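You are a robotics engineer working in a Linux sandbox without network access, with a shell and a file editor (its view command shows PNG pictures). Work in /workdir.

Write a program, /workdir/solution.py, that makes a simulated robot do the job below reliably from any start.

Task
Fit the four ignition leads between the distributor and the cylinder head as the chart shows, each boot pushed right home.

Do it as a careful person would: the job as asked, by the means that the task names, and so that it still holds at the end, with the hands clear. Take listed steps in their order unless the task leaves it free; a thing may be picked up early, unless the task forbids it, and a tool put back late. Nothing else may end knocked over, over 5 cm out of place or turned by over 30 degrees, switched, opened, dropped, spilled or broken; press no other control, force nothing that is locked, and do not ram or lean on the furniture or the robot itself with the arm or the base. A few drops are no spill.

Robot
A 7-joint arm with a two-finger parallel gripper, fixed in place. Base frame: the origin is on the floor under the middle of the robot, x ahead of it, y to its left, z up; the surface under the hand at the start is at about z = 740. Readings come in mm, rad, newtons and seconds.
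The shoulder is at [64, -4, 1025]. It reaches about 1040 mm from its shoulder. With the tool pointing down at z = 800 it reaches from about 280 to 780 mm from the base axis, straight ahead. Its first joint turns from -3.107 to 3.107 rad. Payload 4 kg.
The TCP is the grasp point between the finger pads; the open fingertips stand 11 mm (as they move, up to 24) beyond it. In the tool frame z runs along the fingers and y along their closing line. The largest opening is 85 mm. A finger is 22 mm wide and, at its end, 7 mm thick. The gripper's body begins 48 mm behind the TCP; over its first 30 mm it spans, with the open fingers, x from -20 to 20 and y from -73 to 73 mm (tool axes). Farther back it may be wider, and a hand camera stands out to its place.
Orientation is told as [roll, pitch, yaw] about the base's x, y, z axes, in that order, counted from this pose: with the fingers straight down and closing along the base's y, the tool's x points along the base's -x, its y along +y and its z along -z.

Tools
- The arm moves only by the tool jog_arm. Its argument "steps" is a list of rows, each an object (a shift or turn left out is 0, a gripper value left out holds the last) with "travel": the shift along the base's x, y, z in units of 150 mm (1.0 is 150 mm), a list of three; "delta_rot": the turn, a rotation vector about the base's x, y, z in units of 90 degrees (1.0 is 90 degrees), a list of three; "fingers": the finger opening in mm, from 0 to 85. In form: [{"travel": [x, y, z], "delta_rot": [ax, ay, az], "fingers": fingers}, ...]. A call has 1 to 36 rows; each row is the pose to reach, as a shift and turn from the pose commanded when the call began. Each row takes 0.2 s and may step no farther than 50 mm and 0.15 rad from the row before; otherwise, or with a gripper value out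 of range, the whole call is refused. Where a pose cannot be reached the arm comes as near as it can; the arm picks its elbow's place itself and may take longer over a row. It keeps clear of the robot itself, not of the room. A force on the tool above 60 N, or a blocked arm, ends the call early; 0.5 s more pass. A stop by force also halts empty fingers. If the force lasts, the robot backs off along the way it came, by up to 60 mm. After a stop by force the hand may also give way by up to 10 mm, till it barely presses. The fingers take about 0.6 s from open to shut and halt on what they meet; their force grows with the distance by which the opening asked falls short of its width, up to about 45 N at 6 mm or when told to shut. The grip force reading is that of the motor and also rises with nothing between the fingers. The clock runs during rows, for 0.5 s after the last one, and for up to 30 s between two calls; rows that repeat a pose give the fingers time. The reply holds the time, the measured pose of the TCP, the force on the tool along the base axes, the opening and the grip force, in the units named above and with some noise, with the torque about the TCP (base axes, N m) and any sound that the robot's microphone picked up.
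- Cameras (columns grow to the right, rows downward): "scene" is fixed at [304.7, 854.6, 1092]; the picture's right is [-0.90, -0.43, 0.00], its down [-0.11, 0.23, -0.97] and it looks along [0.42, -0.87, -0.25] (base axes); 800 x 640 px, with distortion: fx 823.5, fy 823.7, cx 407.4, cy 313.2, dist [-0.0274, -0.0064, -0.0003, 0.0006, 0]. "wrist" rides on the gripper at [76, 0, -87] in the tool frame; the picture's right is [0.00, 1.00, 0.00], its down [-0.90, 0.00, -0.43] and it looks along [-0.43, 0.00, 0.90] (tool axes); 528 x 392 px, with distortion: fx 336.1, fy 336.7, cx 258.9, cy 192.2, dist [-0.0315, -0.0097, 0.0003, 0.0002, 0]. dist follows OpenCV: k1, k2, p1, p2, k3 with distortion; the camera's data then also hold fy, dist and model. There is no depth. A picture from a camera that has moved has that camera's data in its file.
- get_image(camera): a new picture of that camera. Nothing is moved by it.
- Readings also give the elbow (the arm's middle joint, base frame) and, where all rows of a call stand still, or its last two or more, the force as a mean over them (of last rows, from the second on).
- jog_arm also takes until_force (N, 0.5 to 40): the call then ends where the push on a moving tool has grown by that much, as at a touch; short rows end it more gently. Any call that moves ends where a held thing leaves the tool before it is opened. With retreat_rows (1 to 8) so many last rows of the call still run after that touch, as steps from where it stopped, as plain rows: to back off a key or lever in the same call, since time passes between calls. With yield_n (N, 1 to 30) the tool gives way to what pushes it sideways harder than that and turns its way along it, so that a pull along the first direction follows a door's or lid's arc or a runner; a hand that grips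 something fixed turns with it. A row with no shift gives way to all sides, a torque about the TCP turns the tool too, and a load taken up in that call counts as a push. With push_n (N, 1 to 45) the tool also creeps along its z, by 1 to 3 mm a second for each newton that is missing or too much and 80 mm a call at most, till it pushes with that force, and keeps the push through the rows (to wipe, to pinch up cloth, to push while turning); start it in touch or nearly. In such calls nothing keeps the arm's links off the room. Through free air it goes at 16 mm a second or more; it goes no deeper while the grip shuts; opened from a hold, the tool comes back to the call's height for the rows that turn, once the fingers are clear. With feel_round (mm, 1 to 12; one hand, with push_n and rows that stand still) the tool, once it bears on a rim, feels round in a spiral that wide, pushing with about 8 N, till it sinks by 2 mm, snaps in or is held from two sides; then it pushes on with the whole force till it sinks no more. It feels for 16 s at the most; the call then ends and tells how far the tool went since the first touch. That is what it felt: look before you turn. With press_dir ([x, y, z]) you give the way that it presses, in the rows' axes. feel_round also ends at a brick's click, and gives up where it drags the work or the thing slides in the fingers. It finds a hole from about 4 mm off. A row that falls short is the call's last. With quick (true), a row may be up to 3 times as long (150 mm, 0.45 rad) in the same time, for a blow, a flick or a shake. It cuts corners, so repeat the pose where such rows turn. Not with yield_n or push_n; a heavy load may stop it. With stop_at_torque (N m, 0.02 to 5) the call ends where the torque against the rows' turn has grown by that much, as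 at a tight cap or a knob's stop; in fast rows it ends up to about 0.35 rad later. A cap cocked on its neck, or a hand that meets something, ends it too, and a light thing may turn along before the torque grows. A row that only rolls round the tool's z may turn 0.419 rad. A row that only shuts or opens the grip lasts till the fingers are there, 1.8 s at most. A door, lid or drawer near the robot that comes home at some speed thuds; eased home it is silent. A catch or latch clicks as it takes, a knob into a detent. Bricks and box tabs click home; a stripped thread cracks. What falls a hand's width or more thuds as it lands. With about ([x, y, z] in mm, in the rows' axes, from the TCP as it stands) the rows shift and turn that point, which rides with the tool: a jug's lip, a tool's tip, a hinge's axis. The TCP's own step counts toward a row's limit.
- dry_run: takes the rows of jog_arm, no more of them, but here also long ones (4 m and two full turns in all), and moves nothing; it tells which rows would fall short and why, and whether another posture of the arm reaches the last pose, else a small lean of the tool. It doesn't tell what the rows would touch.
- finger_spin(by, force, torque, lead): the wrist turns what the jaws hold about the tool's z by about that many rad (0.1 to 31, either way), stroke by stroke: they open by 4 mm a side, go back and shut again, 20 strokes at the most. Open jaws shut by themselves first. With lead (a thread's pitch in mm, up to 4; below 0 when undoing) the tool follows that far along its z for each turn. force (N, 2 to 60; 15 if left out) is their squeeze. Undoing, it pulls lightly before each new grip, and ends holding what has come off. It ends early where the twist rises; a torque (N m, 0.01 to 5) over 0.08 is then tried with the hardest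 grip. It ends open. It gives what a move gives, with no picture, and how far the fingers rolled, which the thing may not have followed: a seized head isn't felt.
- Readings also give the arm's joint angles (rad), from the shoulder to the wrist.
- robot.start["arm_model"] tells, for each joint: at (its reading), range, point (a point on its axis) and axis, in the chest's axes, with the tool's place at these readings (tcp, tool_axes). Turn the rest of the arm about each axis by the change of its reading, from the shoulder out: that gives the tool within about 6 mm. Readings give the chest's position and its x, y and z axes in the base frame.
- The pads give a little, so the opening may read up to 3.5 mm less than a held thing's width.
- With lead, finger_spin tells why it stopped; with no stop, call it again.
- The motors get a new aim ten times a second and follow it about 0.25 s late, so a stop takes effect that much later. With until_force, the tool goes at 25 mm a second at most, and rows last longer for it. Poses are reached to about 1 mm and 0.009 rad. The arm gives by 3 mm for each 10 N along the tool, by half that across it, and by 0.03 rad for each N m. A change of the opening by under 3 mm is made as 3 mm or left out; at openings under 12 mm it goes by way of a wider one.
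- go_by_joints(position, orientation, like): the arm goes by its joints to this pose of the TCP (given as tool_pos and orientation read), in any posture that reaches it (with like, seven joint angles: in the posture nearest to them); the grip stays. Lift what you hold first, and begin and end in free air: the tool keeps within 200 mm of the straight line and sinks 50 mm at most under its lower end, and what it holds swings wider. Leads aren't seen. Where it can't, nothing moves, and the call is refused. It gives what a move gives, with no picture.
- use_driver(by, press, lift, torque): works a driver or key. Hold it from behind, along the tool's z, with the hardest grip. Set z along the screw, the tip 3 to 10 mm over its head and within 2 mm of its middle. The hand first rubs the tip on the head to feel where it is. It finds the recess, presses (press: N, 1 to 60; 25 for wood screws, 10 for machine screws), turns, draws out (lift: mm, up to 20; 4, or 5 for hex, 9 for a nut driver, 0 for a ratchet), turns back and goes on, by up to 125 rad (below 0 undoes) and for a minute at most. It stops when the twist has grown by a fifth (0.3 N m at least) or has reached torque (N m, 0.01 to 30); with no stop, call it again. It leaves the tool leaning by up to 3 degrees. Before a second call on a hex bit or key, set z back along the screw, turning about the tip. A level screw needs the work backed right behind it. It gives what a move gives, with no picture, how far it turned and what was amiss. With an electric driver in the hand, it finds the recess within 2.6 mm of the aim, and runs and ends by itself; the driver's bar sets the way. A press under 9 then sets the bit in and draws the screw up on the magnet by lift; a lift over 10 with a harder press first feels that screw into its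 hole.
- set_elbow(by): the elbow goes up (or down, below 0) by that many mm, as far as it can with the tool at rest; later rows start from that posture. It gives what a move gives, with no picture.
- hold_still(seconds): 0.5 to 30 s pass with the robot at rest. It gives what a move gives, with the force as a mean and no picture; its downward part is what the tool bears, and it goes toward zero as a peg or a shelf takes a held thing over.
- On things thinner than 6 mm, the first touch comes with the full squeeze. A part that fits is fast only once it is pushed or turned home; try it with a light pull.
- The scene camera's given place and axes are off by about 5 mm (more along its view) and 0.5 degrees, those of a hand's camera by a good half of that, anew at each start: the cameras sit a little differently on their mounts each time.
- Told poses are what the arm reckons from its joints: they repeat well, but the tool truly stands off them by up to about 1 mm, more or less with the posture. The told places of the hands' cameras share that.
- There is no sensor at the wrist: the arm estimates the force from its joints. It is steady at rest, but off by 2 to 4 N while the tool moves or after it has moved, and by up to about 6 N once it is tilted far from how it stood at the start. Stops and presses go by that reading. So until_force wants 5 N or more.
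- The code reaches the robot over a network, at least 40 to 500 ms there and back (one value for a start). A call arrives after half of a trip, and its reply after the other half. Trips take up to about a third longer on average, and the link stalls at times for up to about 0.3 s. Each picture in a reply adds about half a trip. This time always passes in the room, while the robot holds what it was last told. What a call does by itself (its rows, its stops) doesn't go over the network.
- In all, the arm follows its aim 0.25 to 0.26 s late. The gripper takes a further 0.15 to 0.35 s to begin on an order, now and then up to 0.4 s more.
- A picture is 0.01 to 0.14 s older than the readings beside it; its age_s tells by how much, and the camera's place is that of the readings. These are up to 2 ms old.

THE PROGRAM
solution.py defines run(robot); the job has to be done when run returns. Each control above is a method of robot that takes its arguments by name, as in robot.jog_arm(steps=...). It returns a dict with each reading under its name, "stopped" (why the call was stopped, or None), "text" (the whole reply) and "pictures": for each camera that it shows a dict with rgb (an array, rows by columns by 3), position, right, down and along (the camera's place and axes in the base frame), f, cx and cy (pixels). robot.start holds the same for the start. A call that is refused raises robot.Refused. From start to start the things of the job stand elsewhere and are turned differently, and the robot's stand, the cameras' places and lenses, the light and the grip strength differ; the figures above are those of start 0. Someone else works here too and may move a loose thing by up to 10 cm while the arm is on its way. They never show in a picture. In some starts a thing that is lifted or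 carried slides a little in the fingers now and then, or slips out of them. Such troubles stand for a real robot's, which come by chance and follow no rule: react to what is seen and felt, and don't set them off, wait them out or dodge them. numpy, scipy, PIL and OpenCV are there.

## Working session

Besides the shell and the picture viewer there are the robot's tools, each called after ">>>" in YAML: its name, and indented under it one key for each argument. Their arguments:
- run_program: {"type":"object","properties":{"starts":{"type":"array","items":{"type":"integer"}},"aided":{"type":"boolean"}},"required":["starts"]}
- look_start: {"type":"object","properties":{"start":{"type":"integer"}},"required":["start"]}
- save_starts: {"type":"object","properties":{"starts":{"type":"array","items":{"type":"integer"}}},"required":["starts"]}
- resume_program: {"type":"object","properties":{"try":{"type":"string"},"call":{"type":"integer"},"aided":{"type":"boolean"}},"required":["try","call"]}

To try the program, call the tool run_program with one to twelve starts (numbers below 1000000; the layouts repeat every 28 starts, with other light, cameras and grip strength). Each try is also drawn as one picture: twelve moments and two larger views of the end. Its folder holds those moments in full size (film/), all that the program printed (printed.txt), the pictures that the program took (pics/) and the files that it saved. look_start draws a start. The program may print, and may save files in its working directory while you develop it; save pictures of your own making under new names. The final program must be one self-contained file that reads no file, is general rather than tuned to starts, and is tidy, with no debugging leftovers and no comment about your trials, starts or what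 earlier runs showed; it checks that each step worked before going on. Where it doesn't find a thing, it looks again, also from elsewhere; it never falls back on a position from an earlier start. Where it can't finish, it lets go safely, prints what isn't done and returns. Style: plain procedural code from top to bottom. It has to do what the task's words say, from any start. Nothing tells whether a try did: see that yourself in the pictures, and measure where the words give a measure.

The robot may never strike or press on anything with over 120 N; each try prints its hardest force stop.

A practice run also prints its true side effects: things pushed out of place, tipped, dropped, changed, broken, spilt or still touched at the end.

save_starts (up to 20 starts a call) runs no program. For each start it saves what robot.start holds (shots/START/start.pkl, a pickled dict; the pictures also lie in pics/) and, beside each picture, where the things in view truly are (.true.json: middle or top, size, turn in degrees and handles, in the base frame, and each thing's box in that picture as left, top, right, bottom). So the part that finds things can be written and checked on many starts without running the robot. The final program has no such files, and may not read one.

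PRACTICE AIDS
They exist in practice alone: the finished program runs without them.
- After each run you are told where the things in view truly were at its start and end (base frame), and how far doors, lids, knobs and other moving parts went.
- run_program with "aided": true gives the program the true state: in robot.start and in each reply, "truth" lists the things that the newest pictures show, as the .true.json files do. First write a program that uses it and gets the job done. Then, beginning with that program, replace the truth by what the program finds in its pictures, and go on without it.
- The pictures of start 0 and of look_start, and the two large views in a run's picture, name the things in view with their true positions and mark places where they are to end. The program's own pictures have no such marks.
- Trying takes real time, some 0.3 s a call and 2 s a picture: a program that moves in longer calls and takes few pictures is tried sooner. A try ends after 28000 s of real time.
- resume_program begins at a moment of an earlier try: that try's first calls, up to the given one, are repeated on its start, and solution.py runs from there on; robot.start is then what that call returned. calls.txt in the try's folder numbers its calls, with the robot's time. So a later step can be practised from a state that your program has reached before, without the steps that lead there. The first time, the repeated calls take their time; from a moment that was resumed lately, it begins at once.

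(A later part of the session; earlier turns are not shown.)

>>> run_program:
  starts: [224,225,226,227,228,229,230,231,232,233,234,235]

```text
start 224: the program ran to its end; ended at 1171 s after 611 calls; force stops 0; side effects: none; picture: runs/031_start224/film.png
truly, at the start (base frame, mm): ignition lead middle [672.0, 276.0, 744.0]; ignition lead boot middle [544.0, 239.0, 747.0], turned 96.0 degrees; ignition lead boot middle [806.0, 265.0, 747.0], turned 96.0 degrees; ignition lead middle [631.0, 374.0, 744.0]; ignition lead boot middle [518.0, 302.0, 747.0], turned 112.0 degrees; ignition lead boot middle [762.0, 403.0, 747.0], turned 112.0 degrees; ignition lead middle [616.0, -156.0, 746.0]; ignition lead boot middle [548.0, -33.0, 747.0], turned 48.0 degrees; ignition lead boot middle [705.0, -267.0, 753.0], turned 40.0 degrees; ignition lead middle [650.0, -265.0, 744.0]; ignition lead boot middle [524.0, -219.0, 747.0], turned 80.0 degrees; ignition lead boot middle [784.0, -263.0, 747.0], turned 81.0 degrees
truly, at the end (base frame, mm): ignition lead middle [696.0, 115.0, 869.0]; ignition lead boot middle [724.0, 162.0, 815.0], turned -111.0 degrees; ignition lead boot middle [623.0, 88.0, 809.0], turned -52.0 degrees; ignition lead middle [637.0, -18.0, 863.0]; ignition lead boot middle [724.0, -42.0, 815.0], turned 54.0 degrees; ignition lead boot middle [567.0, 32.0, 809.0], turned 172.0 degrees; ignition lead middle [655.0, 107.0, 878.0]; ignition lead boot middle [724.0, 94.0, 815.0], turned 78.0 degrees; ignition lead boot middle [567.0, 88.0, 809.0], turned 97.0 degrees; ignition lead middle [671.0, 5.0, 851.0]; ignition lead boot middle [623.0, 32.0, 809.0], turned 52.0 degrees; ignition lead boot middle [724.0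, 26.0, 815.0], turned -85.0 degrees
Lead A-1 is fitted.
Lead B-3 is fitted.
Lead C-4 is fitted.
Lead D-2 is fitted.

start 225: the program ran to its end; ended at 1156 s after 585 calls; force stops 0; side effects: none; picture: runs/031_start225/film.png
truly, at the start (base frame, mm): ignition lead middle [643.0, 136.0, 749.0]; ignition lead boot middle [507.0, 155.0, 748.0], turned 71.0 degrees; ignition lead boot middle [759.0, 70.0, 748.0], turned 70.0 degrees; ignition lead middle [640.0, 313.0, 744.0]; ignition lead boot middle [508.0, 337.0, 747.0], turned 69.0 degrees; ignition lead boot middle [755.0, 243.0, 747.0], turned 69.0 degrees; ignition lead middle [618.0, -241.0, 744.0]; ignition lead boot middle [488.0, -205.0, 747.0], turned 85.0 degrees; ignition lead boot middle [751.0, -227.0, 747.0], turned 85.0 degrees; ignition lead middle [638.0, -366.0, 744.0]; ignition lead boot middle [507.0, -396.0, 747.0], turned 114.0 degrees; ignition lead boot middle [749.0, -290.0, 747.0], turned 114.0 degrees
truly, at the end (base frame, mm): ignition lead middle [587.0, -117.0, 871.0]; ignition lead boot middle [674.0, -142.0, 815.0], turned 81.0 degrees; ignition lead boot middle [517.0, -68.0, 809.0], turned -124.0 degrees; ignition lead middle [644.0, 11.0, 875.0]; ignition lead boot middle [674.0, 62.0, 815.0], turned -116.0 degrees; ignition lead boot middle [573.0, -12.0, 809.0], turned -38.0 degrees; ignition lead middle [589.0, -29.0, 864.0]; ignition lead boot middle [517.0, -12.0, 809.0], turned -38.0 degrees; ignition lead boot middle [674.0, -6.0, 815.0], turned -102.0 degrees; ignition lead middle [633.0, -48.0, 850.0]; ignition lead boot middle [572.0, -68.0, 809.0], turned 53.0 degrees; ignition lead boot middle [674.0, -74.0, 815.0], turned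 -123.0 degrees
Lead A-1 is fitted.
Lead B-3 is fitted.
Lead C-4 is fitted.
Lead D-2 is fitted.

start 226: the program ran to its end; ended at 1142 s after 588 calls; force stops 0; side effects: none; picture: runs/031_start226/film.png
truly, at the start (base frame, mm): ignition lead middle [647.0, 172.0, 747.0]; ignition lead boot middle [513.0, 170.0, 748.0], turned 72.0 degrees; ignition lead boot middle [775.0, 127.0, 747.0], turned 80.0 degrees; ignition lead middle [637.0, 185.0, 744.0]; ignition lead boot middle [523.0, 116.0, 747.0], turned 111.0 degrees; ignition lead boot middle [770.0, 210.0, 747.0], turned 111.0 degrees; ignition lead middle [650.0, -214.0, 744.0]; ignition lead boot middle [510.0, -217.0, 747.0], turned 102.0 degrees; ignition lead boot middle [768.0, -160.0, 747.0], turned 103.0 degrees; ignition lead middle [647.0, -338.0, 744.0]; ignition lead boot middle [513.0, -357.0, 747.0], turned 108.0 degrees; ignition lead boot middle [764.0, -273.0, 747.0], turned 108.0 degrees
truly, at the end (base frame, mm): ignition lead middle [600.0, 41.0, 870.0]; ignition lead boot middle [573.0, -12.0, 809.0], turned 84.0 degrees; ignition lead boot middle [674.0, 62.0, 815.0], turned 167.0 degrees; ignition lead middle [597.0, -108.0, 859.0]; ignition lead boot middle [674.0, -142.0, 815.0], turned 47.0 degrees; ignition lead boot middle [517.0, -68.0, 809.0], turned -127.0 degrees; ignition lead middle [586.0, -32.0, 862.0]; ignition lead boot middle [517.0, -12.0, 809.0], turned -36.0 degrees; ignition lead boot middle [674.0, -6.0, 815.0], turned -82.0 degrees; ignition lead middle [633.0, -68.0, 843.0]; ignition lead boot middle [573.0, -68.0, 809.0], turned 52.0 degrees; ignition lead boot middle [674.0, -74.0, 815.0], turned -123.0 degrees
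Lead A-1 is fitted.
Lead B-3 is fitted.
Lead C-4 is fitted.
Lead D-2 is fitted.

start 227: the program ran to its end; ended at 1260 s after 618 calls; force stops 0; side effects: none; picture: runs/031_start227/film.png
truly, at the start (base frame, mm): ignition lead middle [633.0, 202.0, 755.0]; ignition lead boot middle [492.0, 193.0, 747.0], turned 84.0 degrees; ignition lead boot middle [758.0, 168.0, 748.0], turned 80.0 degrees; ignition lead middle [655.0, 364.0, 744.0]; ignition lead boot middle [524.0, 334.0, 747.0], turned 93.0 degrees; ignition lead boot middle [788.0, 346.0, 747.0], turned 93.0 degrees; ignition lead middle [654.0, -178.0, 744.0]; ignition lead boot middle [520.0, -171.0, 747.0], turned 98.0 degrees; ignition lead boot middle [781.0, -136.0, 747.0], turned 98.0 degrees; ignition lead middle [619.0, -266.0, 744.0]; ignition lead boot middle [485.0, -281.0, 747.0], turned 107.0 degrees; ignition lead boot middle [737.0, -203.0, 747.0], turned 107.0 degrees
truly, at the end (base frame, mm): ignition lead middle [583.0, -20.0, 869.0]; ignition lead boot middle [674.0, -42.0, 815.0], turned 135.0 degrees; ignition lead boot middle [517.0, 32.0, 809.0], turned -174.0 degrees; ignition lead middle [647.0, 115.0, 864.0]; ignition lead boot middle [674.0, 162.0, 815.0], turned -92.0 degrees; ignition lead boot middle [573.0, 88.0, 809.0], turned -38.0 degrees; ignition lead middle [636.0, 58.0, 871.0]; ignition lead boot middle [573.0, 32.0, 809.0], turned 68.0 degrees; ignition lead boot middle [674.0, 26.0, 815.0], turned -112.0 degrees; ignition lead middle [600.0, 111.0, 869.0]; ignition lead boot middle [674.0, 94.0, 815.0], turned 159.0 degrees; ignition lead boot middle [517.0, 88.0, 809.0], turned 99.0 degrees
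Lead A-1 is fitted.
Lead B-3 is fitted.
Lead C-4 is fitted.
Lead D-2 is fitted.

start 228: the program ran to its end; ended at 1129 s after 647 calls; force stops 0; side effects: none; picture: runs/031_start228/film.png
truly, at the start (base frame, mm): ignition lead middle [677.0, 111.0, 750.0]; ignition lead boot middle [545.0, 77.0, 748.0], turned 95.0 degrees; ignition lead boot middle [809.0, 103.0, 748.0], turned 96.0 degrees; ignition lead middle [628.0, 270.0, 744.0]; ignition lead boot middle [505.0, 217.0, 747.0], turned 103.0 degrees; ignition lead boot middle [762.0, 276.0, 747.0], turned 103.0 degrees; ignition lead middle [640.0, -245.0, 744.0]; ignition lead boot middle [508.0, -219.0, 747.0], turned 89.0 degrees; ignition lead boot middle [772.0, -222.0, 747.0], turned 89.0 degrees; ignition lead middle [704.0, -381.0, 744.0]; ignition lead boot middle [570.0, -365.0, 747.0], turned 93.0 degrees; ignition lead boot middle [834.0, -349.0, 747.0], turned 93.0 degrees
truly, at the end (base frame, mm): ignition lead middle [643.0, -105.0, 867.0]; ignition lead boot middle [724.0, -142.0, 815.0], turned 40.0 degrees; ignition lead boot middle [567.0, -68.0, 809.0], turned -125.0 degrees; ignition lead middle [696.0, 13.0, 864.0]; ignition lead boot middle [724.0, 62.0, 815.0], turned -126.0 degrees; ignition lead boot middle [623.0, -13.0, 809.0], turned -53.0 degrees; ignition lead middle [675.0, -84.0, 844.0]; ignition lead boot middle [622.0, -68.0, 809.0], turned 52.0 degrees; ignition lead boot middle [724.0, -74.0, 815.0], turned -113.0 degrees; ignition lead middle [650.0, 10.0, 869.0]; ignition lead boot middle [724.0, -6.0, 815.0], turned 160.0 degrees; ignition lead boot middle [567.0, -12.0, 809.0], turned 98.0 degrees
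Lead A-1 is fitted.
Lead B-3 is fitted.
Lead C-4 is fitted.
Lead D-2 is fitted.

start 229: the program ran to its end; ended at 1110 s after 633 calls; force stops 0; side effects: none; picture: runs/031_start229/film.png
truly, at the start (base frame, mm): ignition lead middle [705.0, 94.0, 753.0]; ignition lead boot middle [568.0, 111.0, 747.0], turned 73.0 degrees; ignition lead boot middle [820.0, 34.0, 747.0], turned 72.0 degrees; ignition lead middle [677.0, 280.0, 744.0]; ignition lead boot middle [543.0, 280.0, 747.0], turned 80.0 degrees; ignition lead boot middle [802.0, 232.0, 747.0], turned 79.0 degrees; ignition lead middle [689.0, -270.0, 744.0]; ignition lead boot middle [558.0, -239.0, 747.0], turned 87.0 degrees; ignition lead boot middle [822.0, -252.0, 747.0], turned 87.0 degrees; ignition lead middle [688.0, -392.0, 744.0]; ignition lead boot middle [560.0, -349.0, 747.0], turned 82.0 degrees; ignition lead boot middle [822.0, -385.0, 747.0], turned 82.0 degrees
truly, at the end (base frame, mm): ignition lead middle [643.0, -114.0, 866.0]; ignition lead boot middle [724.0, -142.0, 815.0], turned 23.0 degrees; ignition lead boot middle [567.0, -68.0, 809.0], turned -145.0 degrees; ignition lead middle [697.0, 14.0, 864.0]; ignition lead boot middle [724.0, 62.0, 815.0], turned -123.0 degrees; ignition lead boot middle [623.0, -12.0, 809.0], turned -53.0 degrees; ignition lead middle [650.0, 10.0, 870.0]; ignition lead boot middle [724.0, -6.0, 815.0], turned 158.0 degrees; ignition lead boot middle [567.0, -12.0, 809.0], turned 98.0 degrees; ignition lead middle [671.0, -94.0, 859.0]; ignition lead boot middle [623.0, -68.0, 809.0], turned 36.0 degrees; ignition lead boot middle [724.0, -74.0, 815.0], turned -122.0 degrees
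Lead A-1 is fitted.
Lead B-3 is fitted.
Lead C-4 is fitted.
Lead D-2 is fitted.

start 230: the program ran to its end; ended at 1120 s after 629 calls; force stops 0; side effects: none; picture: runs/031_start230/film.png
truly, at the start (base frame, mm): ignition lead middle [636.0, 282.0, 744.0]; ignition lead boot middle [513.0, 229.0, 747.0], turned 103.0 degrees; ignition lead middle [698.0, 406.0, 744.0]; ignition lead boot middle [565.0, 420.0, 747.0], turned 73.0 degrees; ignition lead boot middle [818.0, 345.0, 747.0], turned 73.0 degrees; ignition lead middle [671.0, -96.0, 744.0]; ignition lead boot middle [550.0, -35.0, 747.0], turned 74.0 degrees; ignition lead boot middle [804.0, -109.0, 747.0], turned 74.0 degrees; ignition lead middle [684.0, -195.0, 744.0]; ignition lead boot middle [552.0, -169.0, 747.0], turned 90.0 degrees; ignition lead boot middle [816.0, -171.0, 747.0], turned 90.0 degrees
truly, at the end (base frame, mm): ignition lead middle [641.0, 36.0, 866.0]; ignition lead boot middle [724.0, 8.0, 815.0], turned 57.0 degrees; ignition lead boot middle [567.0, 82.0, 809.0], turned -142.0 degrees; ignition lead middle [697.0, 165.0, 867.0]; ignition lead boot middle [724.0, 212.0, 815.0], turned -128.0 degrees; ignition lead boot middle [623.0, 138.0, 809.0], turned -38.0 degrees; ignition lead middle [642.0, 122.0, 862.0]; ignition lead boot middle [567.0, 138.0, 809.0], turned -7.0 degrees; ignition lead boot middle [724.0, 144.0, 815.0], turned -114.0 degrees; ignition lead middle [690.0, 102.0, 874.0]; ignition lead boot middle [623.0, 82.0, 809.0], turned 68.0 degrees; ignition lead boot middle [724.0, 76.0, 815.0], turned -99.0 degrees
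Lead A-1 is fitted.
Lead B-3 is fitted.
Lead C-4 is fitted.
Lead D-2 is fitted.

start 231: the program ran to its end; ended at 996 s after 586 calls; force stops 0; side effects: none; picture: runs/031_start231/film.png
truly, at the start (base frame, mm): ignition lead middle [639.0, 318.0, 744.0]; ignition lead boot middle [520.0, 258.0, 747.0], turned 107.0 degrees; ignition lead boot middle [773.0, 333.0, 747.0], turned 107.0 degrees; ignition lead middle [627.0, 412.0, 744.0]; ignition lead boot middle [494.0, 396.0, 747.0], turned 86.0 degrees; ignition lead boot middle [757.0, 379.0, 747.0], turned 86.0 degrees; ignition lead middle [656.0, -108.0, 744.0]; ignition lead boot middle [524.0, -80.0, 747.0], turned 89.0 degrees; ignition lead boot middle [788.0, -86.0, 747.0], turned 89.0 degrees; ignition lead middle [713.0, -213.0, 744.0]; ignition lead boot middle [578.0, -204.0, 747.0], turned 97.0 degrees; ignition lead boot middle [840.0, -172.0, 747.0], turned 97.0 degrees
truly, at the end (base frame, mm): ignition lead middle [696.0, 164.0, 864.0]; ignition lead boot middle [724.0, 212.0, 815.0], turned -127.0 degrees; ignition lead boot middle [623.0, 138.0, 809.0], turned -38.0 degrees; ignition lead middle [637.0, 31.0, 865.0]; ignition lead boot middle [724.0, 8.0, 815.0], turned 73.0 degrees; ignition lead boot middle [567.0, 82.0, 809.0], turned -173.0 degrees; ignition lead middle [685.0, 109.0, 868.0]; ignition lead boot middle [623.0, 82.0, 809.0], turned 68.0 degrees; ignition lead boot middle [724.0, 76.0, 815.0], turned -108.0 degrees; ignition lead middle [650.0, 159.0, 870.0]; ignition lead boot middle [724.0, 144.0, 815.0], turned 158.0 degrees; ignition lead boot middle [567.0, 138.0, 809.0], turned 98.0 degrees
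Lead A-1 is fitted.
Lead B-3 is fitted.
Lead C-4 is fitted.
Lead D-2 is fitted.

start 232: the program ran to its end; ended at 1051 s after 583 calls; force stops 0; side effects: none; picture: runs/031_start232/film.png
truly, at the start (base frame, mm): ignition lead middle [657.0, 260.0, 744.0]; ignition lead boot middle [525.0, 235.0, 747.0], turned 91.0 degrees; ignition lead boot middle [789.0, 238.0, 747.0], turned 91.0 degrees; ignition lead middle [680.0, 329.0, 744.0]; ignition lead boot middle [551.0, 295.0, 747.0], turned 94.0 degrees; ignition lead boot middle [814.0, 315.0, 747.0], turned 94.0 degrees; ignition lead middle [672.0, -173.0, 744.0]; ignition lead boot middle [543.0, -137.0, 747.0], turned 85.0 degrees; ignition lead boot middle [806.0, -159.0, 747.0], turned 85.0 degrees; ignition lead middle [707.0, -292.0, 744.0]; ignition lead boot middle [573.0, -297.0, 747.0], turned 103.0 degrees; ignition lead boot middle [830.0, -238.0, 747.0], turned 103.0 degrees
truly, at the end (base frame, mm): ignition lead middle [696.0, 63.0, 865.0]; ignition lead boot middle [724.0, 112.0, 815.0], turned -125.0 degrees; ignition lead boot middle [623.0, 38.0, 809.0], turned -53.0 degrees; ignition lead middle [640.0, -65.0, 865.0]; ignition lead boot middle [724.0, -92.0, 815.0], turned 58.0 degrees; ignition lead boot middle [567.0, -18.0, 809.0], turned -142.0 degrees; ignition lead middle [640.0, 20.0, 866.0]; ignition lead boot middle [567.0, 38.0, 809.0], turned -37.0 degrees; ignition lead boot middle [724.0, 44.0, 815.0], turned -98.0 degrees; ignition lead middle [680.0, -24.0, 843.0]; ignition lead boot middle [623.0, -18.0, 809.0], turned 52.0 degrees; ignition lead boot middle [724.0, -24.0, 815.0], turned -120.0 degrees
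Lead A-1 is fitted.
Lead B-3 is fitted.
Lead C-4 is fitted.
Lead D-2 is fitted.

start 233: the program ran to its end; ended at 1147 s after 586 calls; force stops 0; side effects: none; picture: runs/031_start233/film.png
truly, at the start (base frame, mm): ignition lead middle [660.0, 188.0, 744.0]; ignition lead boot middle [540.0, 128.0, 747.0], turned 106.0 degrees; ignition lead boot middle [793.0, 202.0, 747.0], turned 106.0 degrees; ignition lead middle [645.0, 276.0, 744.0]; ignition lead boot middle [515.0, 243.0, 747.0], turned 94.0 degrees; ignition lead boot middle [779.0, 260.0, 747.0], turned 94.0 degrees; ignition lead middle [675.0, -238.0, 744.0]; ignition lead boot middle [544.0, -203.0, 747.0], turned 85.0 degrees; ignition lead boot middle [808.0, -224.0, 747.0], turned 85.0 degrees; ignition lead middle [698.0, -343.0, 744.0]; ignition lead boot middle [564.0, -345.0, 747.0], turned 101.0 degrees; ignition lead boot middle [823.0, -294.0, 747.0], turned 101.0 degrees
truly, at the end (base frame, mm): ignition lead middle [652.0, 92.0, 870.0]; ignition lead boot middle [623.0, 37.0, 809.0], turned 68.0 degrees; ignition lead boot middle [724.0, 112.0, 815.0], turned 163.0 degrees; ignition lead middle [641.0, -64.0, 864.0]; ignition lead boot middle [724.0, -92.0, 815.0], turned 56.0 degrees; ignition lead boot middle [567.0, -18.0, 809.0], turned -142.0 degrees; ignition lead middle [640.0, 22.0, 864.0]; ignition lead boot middle [567.0, 38.0, 809.0], turned -36.0 degrees; ignition lead boot middle [724.0, 44.0, 815.0], turned -104.0 degrees; ignition lead middle [683.0, -2.0, 845.0]; ignition lead boot middle [623.0, -18.0, 809.0], turned 53.0 degrees; ignition lead boot middle [724.0, -24.0, 815.0], turned -120.0 degrees
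Lead A-1 is fitted.
Lead B-3 is fitted.
Lead C-4 is fitted.
Lead D-2 is fitted.

start 234: the program ran to its end; ended at 1031 s after 582 calls; force stops 0; side effects: none; picture: runs/031_start234/film.png
truly, at the start (base frame, mm): ignition lead middle [618.0, 131.0, 745.0]; ignition lead boot middle [496.0, 68.0, 747.0], turned 104.0 degrees; ignition lead boot middle [753.0, 152.0, 747.0], turned 109.0 degrees; ignition lead middle [598.0, 306.0, 744.0]; ignition lead boot middle [479.0, 247.0, 747.0], turned 106.0 degrees; ignition lead boot middle [732.0, 320.0, 747.0], turned 106.0 degrees; ignition lead middle [650.0, -207.0, 748.0]; ignition lead boot middle [516.0, -193.0, 748.0], turned 94.0 degrees; ignition lead boot middle [779.0, -173.0, 748.0], turned 88.0 degrees; ignition lead middle [617.0, -375.0, 744.0]; ignition lead boot middle [482.0, -376.0, 747.0], turned 101.0 degrees; ignition lead boot middle [741.0, -326.0, 747.0], turned 101.0 degrees
truly, at the end (base frame, mm): ignition lead middle [597.0, 42.0, 873.0]; ignition lead boot middle [573.0, -13.0, 809.0], turned 68.0 degrees; ignition lead boot middle [674.0, 62.0, 815.0], turned 152.0 degrees; ignition lead middle [594.0, -109.0, 871.0]; ignition lead boot middle [674.0, -142.0, 815.0], turned 56.0 degrees; ignition lead boot middle [517.0, -68.0, 809.0], turned -127.0 degrees; ignition lead middle [613.0, -99.0, 866.0]; ignition lead boot middle [572.0, -68.0, 809.0], turned 51.0 degrees; ignition lead boot middle [674.0, -74.0, 815.0], turned -125.0 degrees; ignition lead middle [590.0, -29.0, 864.0]; ignition lead boot middle [517.0, -12.0, 809.0], turned -38.0 degrees; ignition lead boot middle [674.0, -6.0, 815.0], turned -102.0 degrees
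Lead A-1 is fitted.
Lead B-3 is fitted.
Lead C-4 is fitted.
Lead D-2 is fitted.

start 235: the program ran to its end; ended at 1097 s after 587 calls; force stops 0; side effects: none; picture: runs/031_start235/film.png
truly, at the start (base frame, mm): ignition lead middle [646.0, 210.0, 744.0]; ignition lead boot middle [530.0, 143.0, 747.0], turned 110.0 degrees; ignition lead boot middle [778.0, 232.0, 747.0], turned 110.0 degrees; ignition lead middle [695.0, 317.0, 744.0]; ignition lead boot middle [562.0, 303.0, 747.0], turned 86.0 degrees; ignition lead boot middle [825.0, 283.0, 747.0], turned 86.0 degrees; ignition lead middle [624.0, -193.0, 744.0]; ignition lead boot middle [493.0, -162.0, 747.0], turned 87.0 degrees; ignition lead boot middle [757.0, -174.0, 747.0], turned 87.0 degrees; ignition lead middle [662.0, -318.0, 744.0]; ignition lead boot middle [528.0, -318.0, 747.0], turned 101.0 degrees; ignition lead boot middle [787.0, -270.0, 747.0], turned 101.0 degrees
truly, at the end (base frame, mm): ignition lead middle [652.0, 92.0, 872.0]; ignition lead boot middle [623.0, 38.0, 809.0], turned 67.0 degrees; ignition lead boot middle [724.0, 112.0, 815.0], turned 157.0 degrees; ignition lead middle [641.0, -64.0, 865.0]; ignition lead boot middle [724.0, -92.0, 815.0], turned 57.0 degrees; ignition lead boot middle [567.0, -18.0, 809.0], turned -142.0 degrees; ignition lead middle [641.0, 22.0, 863.0]; ignition lead boot middle [567.0, 38.0, 809.0], turned -36.0 degrees; ignition lead boot middle [724.0, 44.0, 815.0], turned -112.0 degrees; ignition lead middle [683.0, -3.0, 844.0]; ignition lead boot middle [623.0, -18.0, 809.0], turned 53.0 degrees; ignition lead boot middle [724.0, -24.0, 815.0], turned -121.0 degrees
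Lead A-1 is fitted.
Lead B-3 is fitted.
Lead C-4 is fitted.
Lead D-2 is fitted.
```

```bash
cd /workdir && cmp solution.py solution_final_v2.py && cmp solution.py runs/031_start235/solution.py && echo same
```

```text
same
```

View /workdir/runs/031_start224/film.png

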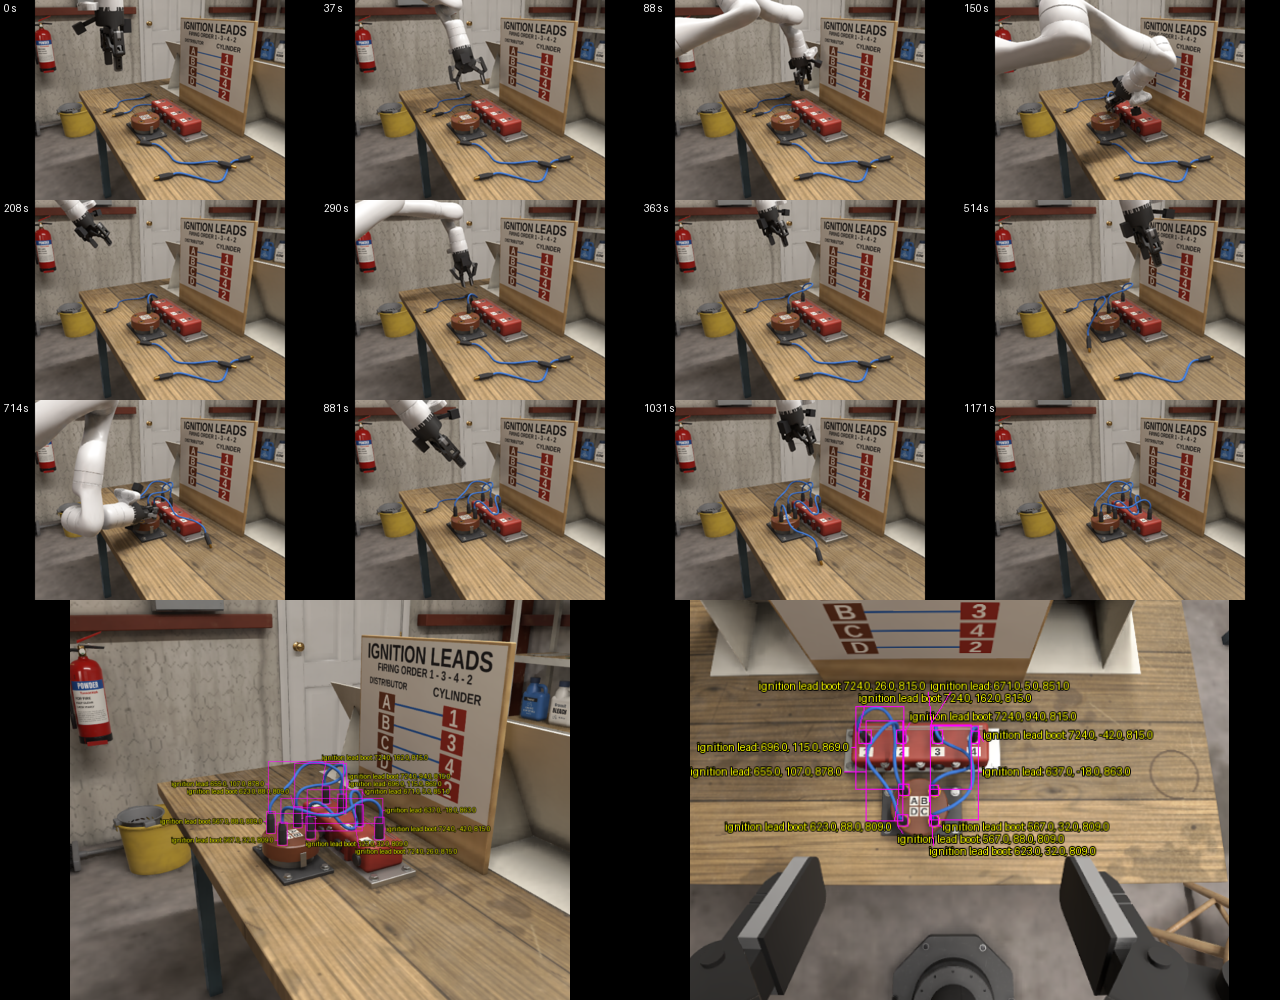

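>>> run_program:
  starts: [236,237,238,239,240,241,242,243,244,245,246,247]

```text
start 236: the program ran to its end; ended at 1115 s after 603 calls; force stops 0; side effects: none; picture: runs/032_start236/film.png
truly, at the start (base frame, mm): ignition lead middle [709.0, 151.0, 744.0]; ignition lead boot middle [594.0, 82.0, 747.0], turned 110.0 degrees; ignition lead boot middle [842.0, 174.0, 747.0], turned 110.0 degrees; ignition lead middle [701.0, 260.0, 744.0]; ignition lead boot middle [573.0, 222.0, 747.0], turned 96.0 degrees; ignition lead boot middle [835.0, 251.0, 747.0], turned 96.0 degrees; ignition lead middle [684.0, -205.0, 749.0]; ignition lead boot middle [555.0, -163.0, 748.0], turned 82.0 degrees; ignition lead boot middle [816.0, -202.0, 748.0], turned 79.0 degrees; ignition lead middle [675.0, -361.0, 744.0]; ignition lead boot middle [544.0, -328.0, 747.0], turned 87.0 degrees; ignition lead boot middle [808.0, -343.0, 747.0], turned 87.0 degrees
truly, at the end (base frame, mm): ignition lead middle [696.0, 14.0, 865.0]; ignition lead boot middle [724.0, 62.0, 815.0], turned -136.0 degrees; ignition lead boot middle [623.0, -12.0, 809.0], turned -54.0 degrees; ignition lead middle [637.0, -119.0, 867.0]; ignition lead boot middle [724.0, -143.0, 815.0], turned 54.0 degrees; ignition lead boot middle [567.0, -68.0, 809.0], turned 172.0 degrees; ignition lead middle [663.0, -97.0, 865.0]; ignition lead boot middle [622.0, -68.0, 809.0], turned 55.0 degrees; ignition lead boot middle [724.0, -74.0, 815.0], turned -125.0 degrees; ignition lead middle [651.0, 7.0, 870.0]; ignition lead boot middle [724.0, -6.0, 815.0], turned 160.0 degrees; ignition lead boot middle [567.0, -12.0, 809.0], turned 83.0 degrees
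Lead A-1 is fitted.
Lead B-3 is fitted.
Lead C-4 is fitted.
Lead D-2 is fitted.

start 237: the program ran to its end; ended at 1016 s after 585 calls; force stops 0; side effects: none; picture: runs/032_start237/film.png
truly, at the start (base frame, mm): ignition lead middle [624.0, 127.0, 749.0]; ignition lead boot middle [492.0, 92.0, 748.0], turned 97.0 degrees; ignition lead boot middle [759.0, 129.0, 748.0], turned 99.0 degrees; ignition lead middle [672.0, 306.0, 744.0]; ignition lead boot middle [552.0, 247.0, 747.0], turned 106.0 degrees; ignition lead boot middle [806.0, 319.0, 747.0], turned 106.0 degrees; ignition lead middle [657.0, -170.0, 753.0]; ignition lead boot middle [518.0, -178.0, 747.0], turned 104.0 degrees; ignition lead boot middle [774.0, -113.0, 747.0], turned 104.0 degrees; ignition lead middle [642.0, -326.0, 744.0]; ignition lead boot middle [508.0, -307.0, 747.0], turned 92.0 degrees; ignition lead boot middle [772.0, -296.0, 747.0], turned 92.0 degrees
truly, at the end (base frame, mm): ignition lead middle [586.0, -120.0, 872.0]; ignition lead boot middle [674.0, -142.0, 815.0], turned 146.0 degrees; ignition lead boot middle [517.0, -68.0, 809.0], turned -113.0 degrees; ignition lead middle [646.0, 14.0, 863.0]; ignition lead boot middle [674.0, 62.0, 815.0], turned -114.0 degrees; ignition lead boot middle [573.0, -12.0, 809.0], turned -38.0 degrees; ignition lead middle [612.0, -99.0, 862.0]; ignition lead boot middle [573.0, -68.0, 809.0], turned 51.0 degrees; ignition lead boot middle [674.0, -74.0, 815.0], turned -125.0 degrees; ignition lead middle [601.0, 7.0, 869.0]; ignition lead boot middle [674.0, -6.0, 815.0], turned 161.0 degrees; ignition lead boot middle [517.0, -12.0, 809.0], turned 84.0 degrees
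Lead A-1 is fitted.
Lead B-3 is fitted.
Lead C-4 is fitted.
Lead D-2 is fitted.

start 238: the program ran to its end; ended at 1151 s after 587 calls; force stops 0; side effects: none; picture: runs/032_start238/film.png
truly, at the start (base frame, mm): ignition lead middle [528.0, 181.0, 744.0]; ignition lead boot middle [405.0, 129.0, 747.0], turned 102.0 degrees; ignition lead boot middle [663.0, 186.0, 747.0], turned 102.0 degrees; ignition lead middle [535.0, 265.0, 744.0]; ignition lead boot middle [403.0, 240.0, 747.0], turned 90.0 degrees; ignition lead boot middle [667.0, 241.0, 747.0], turned 90.0 degrees; ignition lead middle [577.0, -231.0, 744.0]; ignition lead boot middle [457.0, -171.0, 747.0], turned 74.0 degrees; ignition lead boot middle [711.0, -243.0, 747.0], turned 74.0 degrees; ignition lead middle [566.0, -315.0, 744.0]; ignition lead boot middle [434.0, -293.0, 747.0], turned 91.0 degrees; ignition lead boot middle [698.0, -287.0, 747.0], turned 91.0 degrees
truly, at the end (base frame, mm): ignition lead middle [551.0, 42.0, 871.0]; ignition lead boot middle [523.0, -12.0, 809.0], turned 68.0 degrees; ignition lead boot middle [624.0, 62.0, 815.0], turned 152.0 degrees; ignition lead middle [539.0, -116.0, 870.0]; ignition lead boot middle [624.0, -142.0, 815.0], turned 79.0 degrees; ignition lead boot middle [467.0, -68.0, 809.0], turned -127.0 degrees; ignition lead middle [576.0, -86.0, 845.0]; ignition lead boot middle [522.0, -68.0, 809.0], turned 53.0 degrees; ignition lead boot middle [624.0, -74.0, 815.0], turned -119.0 degrees; ignition lead middle [540.0, -30.0, 866.0]; ignition lead boot middle [467.0, -12.0, 809.0], turned -37.0 degrees; ignition lead boot middle [624.0, -6.0, 815.0], turned -87.0 degrees
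Lead A-1 is fitted.
Lead B-3 is fitted.
Lead C-4 is fitted.
Lead D-2 is fitted.

start 239: the program ran to its end; ended at 1170 s after 602 calls; force stops 0; side effects: none; picture: runs/032_start239/film.png
truly, at the start (base frame, mm): ignition lead middle [714.0, 238.0, 753.0]; ignition lead boot middle [579.0, 273.0, 747.0], turned 65.0 degrees; ignition lead boot middle [819.0, 163.0, 747.0], turned 64.0 degrees; ignition lead middle [686.0, 283.0, 744.0]; ignition lead boot middle [570.0, 217.0, 747.0], turned 109.0 degrees; ignition lead boot middle [819.0, 304.0, 747.0], turned 109.0 degrees; ignition lead middle [695.0, -40.0, 749.0]; ignition lead boot middle [557.0, -40.0, 748.0], turned 101.0 degrees; ignition lead boot middle [816.0, 11.0, 748.0], turned 99.0 degrees; ignition lead middle [645.0, -216.0, 744.0]; ignition lead boot middle [524.0, -158.0, 747.0], turned 75.0 degrees; ignition lead boot middle [779.0, -226.0, 747.0], turned 75.0 degrees
truly, at the end (base frame, mm): ignition lead middle [648.0, 188.0, 870.0]; ignition lead boot middle [623.0, 138.0, 809.0], turned 68.0 degrees; ignition lead boot middle [724.0, 212.0, 815.0], turned 173.0 degrees; ignition lead middle [656.0, 59.0, 864.0]; ignition lead boot middle [724.0, 8.0, 815.0], turned 51.0 degrees; ignition lead boot middle [567.0, 82.0, 809.0], turned -111.0 degrees; ignition lead middle [633.0, 117.0, 864.0]; ignition lead boot middle [567.0, 138.0, 809.0], turned -21.0 degrees; ignition lead boot middle [724.0, 144.0, 815.0], turned -102.0 degrees; ignition lead middle [683.0, 105.0, 853.0]; ignition lead boot middle [623.0, 82.0, 809.0], turned 68.0 degrees; ignition lead boot middle [724.0, 76.0, 815.0], turned -109.0 degrees
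Lead A-1 is fitted.
Lead B-3 is fitted.
Lead C-4 is fitted.
Lead D-2 is fitted.

start 240: the program ran to its end; ended at 1082 s after 614 calls; force stops 0; side effects: none; picture: runs/032_start240/film.png
truly, at the start (base frame, mm): ignition lead middle [644.0, 344.0, 744.0]; ignition lead boot middle [516.0, 304.0, 747.0], turned 97.0 degrees; ignition lead boot middle [778.0, 337.0, 747.0], turned 97.0 degrees; ignition lead middle [701.0, 450.0, 744.0]; ignition lead boot middle [567.0, 460.0, 747.0], turned 76.0 degrees; ignition lead boot middle [823.0, 394.0, 747.0], turned 76.0 degrees; ignition lead middle [629.0, -115.0, 744.0]; ignition lead boot middle [495.0, -99.0, 747.0], turned 94.0 degrees; ignition lead boot middle [758.0, -80.0, 747.0], turned 94.0 degrees; ignition lead middle [657.0, -191.0, 744.0]; ignition lead boot middle [527.0, -154.0, 747.0], turned 85.0 degrees; ignition lead boot middle [790.0, -179.0, 747.0], turned 85.0 degrees
truly, at the end (base frame, mm): ignition lead middle [696.0, 164.0, 868.0]; ignition lead boot middle [724.0, 212.0, 815.0], turned -126.0 degrees; ignition lead boot middle [623.0, 138.0, 809.0], turned -39.0 degrees; ignition lead middle [637.0, 32.0, 865.0]; ignition lead boot middle [724.0, 8.0, 815.0], turned 68.0 degrees; ignition lead boot middle [567.0, 82.0, 809.0], turned -173.0 degrees; ignition lead middle [685.0, 106.0, 858.0]; ignition lead boot middle [623.0, 82.0, 809.0], turned 68.0 degrees; ignition lead boot middle [724.0, 76.0, 815.0], turned -104.0 degrees; ignition lead middle [639.0, 121.0, 862.0]; ignition lead boot middle [567.0, 138.0, 809.0], turned -22.0 degrees; ignition lead boot middle [724.0, 143.0, 815.0], turned -113.0 degrees
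Lead A-1 is fitted.
Lead B-3 is fitted.
Lead C-4 is fitted.
Lead D-2 is fitted.

start 241: the program ran to its end; ended at 1210 s after 580 calls; force stops 0; side effects: none; picture: runs/032_start241/film.png
truly, at the start (base frame, mm): ignition lead middle [622.0, 209.0, 751.0]; ignition lead boot middle [485.0, 193.0, 748.0], turned 86.0 degrees; ignition lead boot middle [756.0, 189.0, 750.0], turned 62.0 degrees; ignition lead middle [639.0, 340.0, 744.0]; ignition lead boot middle [516.0, 286.0, 747.0], turned 103.0 degrees; ignition lead boot middle [773.0, 348.0, 747.0], turned 103.0 degrees; ignition lead middle [629.0, -142.0, 750.0]; ignition lead boot middle [498.0, -104.0, 748.0], turned 84.0 degrees; ignition lead boot middle [760.0, -136.0, 748.0], turned 79.0 degrees; ignition lead middle [641.0, -204.0, 744.0]; ignition lead boot middle [515.0, -156.0, 747.0], turned 80.0 degrees; ignition lead boot middle [775.0, -203.0, 747.0], turned 80.0 degrees
truly, at the end (base frame, mm): ignition lead middle [640.0, 59.0, 883.0]; ignition lead boot middle [674.0, 112.0, 815.0], turned -62.0 degrees; ignition lead boot middle [573.0, 38.0, 809.0], turned -68.0 degrees; ignition lead middle [594.0, -61.0, 866.0]; ignition lead boot middle [674.0, -92.0, 815.0], turned 56.0 degrees; ignition lead boot middle [517.0, -18.0, 809.0], turned -128.0 degrees; ignition lead middle [634.0, 2.0, 869.0]; ignition lead boot middle [573.0, -18.0, 809.0], turned 73.0 degrees; ignition lead boot middle [674.0, -24.0, 815.0], turned -155.0 degrees; ignition lead middle [590.0, 23.0, 868.0]; ignition lead boot middle [517.0, 38.0, 809.0], turned -37.0 degrees; ignition lead boot middle [674.0, 44.0, 815.0], turned -80.0 degrees
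Lead A-1 is fitted.
Lead B-3 is fitted.
Lead C-4 is fitted.
Lead D-2 is fitted.

start 242: the program ran to its end; ended at 1120 s after 612 calls; force stops 0; side effects: none; picture: runs/032_start242/film.png
truly, at the start (base frame, mm): ignition lead middle [609.0, 50.0, 753.0]; ignition lead boot middle [471.0, 74.0, 747.0], turned 72.0 degrees; ignition lead boot middle [713.0, -22.0, 747.0], turned 62.0 degrees; ignition lead middle [533.0, 220.0, 744.0]; ignition lead boot middle [410.0, 167.0, 747.0], turned 103.0 degrees; ignition lead boot middle [667.0, 227.0, 747.0], turned 103.0 degrees; ignition lead middle [585.0, -320.0, 744.0]; ignition lead boot middle [451.0, -311.0, 747.0], turned 97.0 degrees; ignition lead boot middle [713.0, -281.0, 747.0], turned 97.0 degrees; ignition lead middle [577.0, -398.0, 744.0]; ignition lead boot middle [444.0, -422.0, 747.0], turned 111.0 degrees; ignition lead boot middle [691.0, -329.0, 747.0], turned 111.0 degrees
truly, at the end (base frame, mm): ignition lead middle [550.0, -157.0, 873.0]; ignition lead boot middle [624.0, -192.0, 815.0], turned 25.0 degrees; ignition lead boot middle [467.0, -118.0, 809.0], turned -113.0 degrees; ignition lead middle [596.0, -37.0, 864.0]; ignition lead boot middle [624.0, 12.0, 815.0], turned -125.0 degrees; ignition lead boot middle [523.0, -62.0, 809.0], turned -68.0 degrees; ignition lead middle [585.0, -112.0, 843.0]; ignition lead boot middle [523.0, -118.0, 809.0], turned 53.0 degrees; ignition lead boot middle [624.0, -124.0, 815.0], turned -118.0 degrees; ignition lead middle [551.0, -42.0, 870.0]; ignition lead boot middle [624.0, -56.0, 815.0], turned 161.0 degrees; ignition lead boot middle [467.0, -62.0, 809.0], turned 98.0 degrees
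Lead A-1 is fitted.
Lead B-3 is fitted.
Lead C-4 is fitted.
Lead D-2 is fitted.

start 243: the program ran to its end; ended at 1167 s after 666 calls; force stops 0; side effects: none; picture: runs/032_start243/film.png
truly, at the start (base frame, mm): ignition lead middle [650.0, 260.0, 750.0]; ignition lead boot middle [513.0, 276.0, 748.0], turned 73.0 degrees; ignition lead boot middle [766.0, 199.0, 748.0], turned 72.0 degrees; ignition lead middle [607.0, 424.0, 744.0]; ignition lead boot middle [484.0, 372.0, 747.0], turned 103.0 degrees; ignition lead boot middle [741.0, 430.0, 747.0], turned 103.0 degrees; ignition lead middle [638.0, -74.0, 744.0]; ignition lead boot middle [518.0, -13.0, 747.0], turned 74.0 degrees; ignition lead boot middle [772.0, -87.0, 747.0], turned 74.0 degrees; ignition lead middle [582.0, -143.0, 744.0]; ignition lead boot middle [454.0, -101.0, 747.0], turned 82.0 degrees; ignition lead boot middle [716.0, -137.0, 747.0], turned 82.0 degrees
truly, at the end (base frame, mm): ignition lead middle [584.0, 30.0, 866.0]; ignition lead boot middle [674.0, 8.0, 815.0], turned 85.0 degrees; ignition lead boot middle [517.0, 82.0, 809.0], turned -171.0 degrees; ignition lead middle [646.0, 164.0, 867.0]; ignition lead boot middle [674.0, 212.0, 815.0], turned -118.0 degrees; ignition lead boot middle [573.0, 138.0, 809.0], turned -38.0 degrees; ignition lead middle [641.0, 102.0, 872.0]; ignition lead boot middle [573.0, 82.0, 809.0], turned 68.0 degrees; ignition lead boot middle [674.0, 76.0, 815.0], turned -127.0 degrees; ignition lead middle [590.0, 122.0, 863.0]; ignition lead boot middle [517.0, 138.0, 809.0], turned -21.0 degrees; ignition lead boot middle [674.0, 143.0, 815.0], turned -114.0 degrees
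Lead A-1 is fitted.
Lead B-3 is fitted.
Lead C-4 is fitted.
Lead D-2 is fitted.

start 244: the program ran to its end; ended at 1804 s after 958 calls; force stops 0; side effects: none; picture: runs/032_start244/film.png
truly, at the start (base frame, mm): ignition lead middle [683.0, 235.0, 755.0]; ignition lead boot middle [539.0, 221.0, 747.0], turned 89.0 degrees; ignition lead boot middle [807.0, 215.0, 748.0], turned 76.0 degrees; ignition lead middle [648.0, 402.0, 744.0]; ignition lead boot middle [519.0, 366.0, 747.0], turned 95.0 degrees; ignition lead boot middle [782.0, 391.0, 747.0], turned 95.0 degrees; ignition lead middle [658.0, -68.0, 744.0]; ignition lead boot middle [534.0, -17.0, 747.0], turned 78.0 degrees; ignition lead boot middle [792.0, -71.0, 747.0], turned 78.0 degrees; ignition lead middle [731.0, -234.0, 744.0]; ignition lead boot middle [596.0, -240.0, 747.0], turned 103.0 degrees; ignition lead boot middle [853.0, -179.0, 747.0], turned 103.0 degrees
truly, at the end (base frame, mm): ignition lead middle [641.0, 56.0, 872.0]; ignition lead boot middle [724.0, 8.0, 815.0], turned 175.0 degrees; ignition lead boot middle [567.0, 82.0, 809.0], turned 37.0 degrees; ignition lead middle [697.0, 164.0, 866.0]; ignition lead boot middle [724.0, 212.0, 815.0], turned -128.0 degrees; ignition lead boot middle [623.0, 138.0, 809.0], turned -38.0 degrees; ignition lead middle [642.0, 122.0, 862.0]; ignition lead boot middle [567.0, 138.0, 809.0], turned -7.0 degrees; ignition lead boot middle [724.0, 144.0, 815.0], turned -115.0 degrees; ignition lead middle [681.0, 97.0, 844.0]; ignition lead boot middle [623.0, 82.0, 809.0], turned 68.0 degrees; ignition lead boot middle [724.0, 76.0, 815.0], turned -88.0 degrees
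Lead A-1 is fitted.
Lead B-3 is fitted.
Lead C-4 is fitted.
Lead D-2 is fitted.

start 245: the program ran to its end; ended at 1027 s after 600 calls; force stops 0; side effects: none; picture: runs/032_start245/film.png
truly, at the start (base frame, mm): ignition lead middle [646.0, 293.0, 744.0]; ignition lead boot middle [518.0, 251.0, 747.0], turned 98.0 degrees; ignition lead boot middle [780.0, 288.0, 747.0], turned 98.0 degrees; ignition lead middle [625.0, 387.0, 744.0]; ignition lead boot middle [513.0, 314.0, 747.0], turned 113.0 degrees; ignition lead boot middle [756.0, 416.0, 747.0], turned 113.0 degrees; ignition lead middle [681.0, -150.0, 744.0]; ignition lead boot middle [555.0, -103.0, 747.0], turned 80.0 degrees; ignition lead boot middle [815.0, -149.0, 747.0], turned 80.0 degrees; ignition lead middle [646.0, -284.0, 744.0]; ignition lead boot middle [531.0, -214.0, 747.0], turned 70.0 degrees; ignition lead boot middle [778.0, -306.0, 747.0], turned 70.0 degrees
truly, at the end (base frame, mm): ignition lead middle [698.0, 114.0, 864.0]; ignition lead boot middle [724.0, 162.0, 815.0], turned -102.0 degrees; ignition lead boot middle [623.0, 88.0, 809.0], turned -39.0 degrees; ignition lead middle [638.0, -17.0, 864.0]; ignition lead boot middle [724.0, -42.0, 815.0], turned 54.0 degrees; ignition lead boot middle [567.0, 32.0, 809.0], turned -172.0 degrees; ignition lead middle [649.0, 110.0, 870.0]; ignition lead boot middle [724.0, 94.0, 815.0], turned 157.0 degrees; ignition lead boot middle [567.0, 88.0, 809.0], turned 98.0 degrees; ignition lead middle [682.0, 46.0, 844.0]; ignition lead boot middle [623.0, 32.0, 809.0], turned 53.0 degrees; ignition lead boot middle [724.0, 26.0, 815.0], turned -120.0 degrees
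Lead A-1 is fitted.
Lead B-3 is fitted.
Lead C-4 is fitted.
Lead D-2 is fitted.

start 246: the program ran to its end; ended at 1090 s after 628 calls; force stops 0; side effects: none; picture: runs/032_start246/film.png
truly, at the start (base frame, mm): ignition lead middle [710.0, 218.0, 750.0]; ignition lead boot middle [579.0, 252.0, 748.0], turned 65.0 degrees; ignition lead boot middle [819.0, 140.0, 748.0], turned 64.0 degrees; ignition lead middle [647.0, 342.0, 744.0]; ignition lead boot middle [513.0, 340.0, 747.0], turned 81.0 degrees; ignition lead boot middle [774.0, 298.0, 747.0], turned 81.0 degrees; ignition lead middle [679.0, -92.0, 749.0]; ignition lead boot middle [550.0, -50.0, 748.0], turned 81.0 degrees; ignition lead boot middle [811.0, -91.0, 748.0], turned 78.0 degrees; ignition lead middle [684.0, -283.0, 744.0]; ignition lead boot middle [557.0, -238.0, 747.0], turned 81.0 degrees; ignition lead boot middle [817.0, -279.0, 747.0], turned 81.0 degrees
truly, at the end (base frame, mm): ignition lead middle [638.0, -14.0, 863.0]; ignition lead boot middle [724.0, -42.0, 815.0], turned 36.0 degrees; ignition lead boot middle [567.0, 32.0, 809.0], turned -170.0 degrees; ignition lead middle [693.0, 107.0, 875.0]; ignition lead boot middle [724.0, 162.0, 815.0], turned -106.0 degrees; ignition lead boot middle [623.0, 88.0, 809.0], turned -39.0 degrees; ignition lead middle [637.0, 66.0, 865.0]; ignition lead boot middle [567.0, 88.0, 809.0], turned -17.0 degrees; ignition lead boot middle [724.0, 94.0, 815.0], turned -114.0 degrees; ignition lead middle [683.0, 44.0, 844.0]; ignition lead boot middle [623.0, 32.0, 809.0], turned 53.0 degrees; ignition lead boot middle [724.0, 26.0, 815.0], turned -119.0 degrees
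Lead A-1 is fitted.
Lead B-3 is fitted.
Lead C-4 is fitted.
Lead D-2 is fitted.

start 247: the program ran to its end; ended at 1203 s after 597 calls; force stops 0; side effects: none; picture: runs/032_start247/film.png
truly, at the start (base frame, mm): ignition lead middle [587.0, 172.0, 744.0]; ignition lead boot middle [462.0, 127.0, 747.0], turned 100.0 degrees; ignition lead boot middle [722.0, 171.0, 747.0], turned 100.0 degrees; ignition lead middle [573.0, 239.0, 744.0]; ignition lead boot middle [453.0, 181.0, 747.0], turned 105.0 degrees; ignition lead boot middle [707.0, 251.0, 747.0], turned 105.0 degrees; ignition lead middle [619.0, -233.0, 744.0]; ignition lead boot middle [507.0, -160.0, 747.0], turned 69.0 degrees; ignition lead boot middle [750.0, -258.0, 747.0], turned 69.0 degrees; ignition lead middle [662.0, -314.0, 744.0]; ignition lead boot middle [533.0, -267.0, 747.0], turned 83.0 degrees; ignition lead boot middle [798.0, -329.0, 747.0], turned 69.0 degrees
truly, at the end (base frame, mm): ignition lead middle [602.0, 43.0, 872.0]; ignition lead boot middle [573.0, -12.0, 809.0], turned 83.0 degrees; ignition lead boot middle [674.0, 62.0, 815.0], turned 143.0 degrees; ignition lead middle [593.0, -112.0, 865.0]; ignition lead boot middle [674.0, -142.0, 815.0], turned 58.0 degrees; ignition lead boot middle [517.0, -68.0, 809.0], turned -127.0 degrees; ignition lead middle [591.0, -30.0, 864.0]; ignition lead boot middle [517.0, -12.0, 809.0], turned -21.0 degrees; ignition lead boot middle [674.0, -6.0, 815.0], turned -98.0 degrees; ignition lead middle [626.0, -90.0, 850.0]; ignition lead boot middle [573.0, -68.0, 809.0], turned 52.0 degrees; ignition lead boot middle [674.0, -74.0, 815.0], turned -116.0 degrees
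Lead A-1 is fitted.
Lead B-3 is fitted.
Lead C-4 is fitted.
Lead D-2 is fitted.
```

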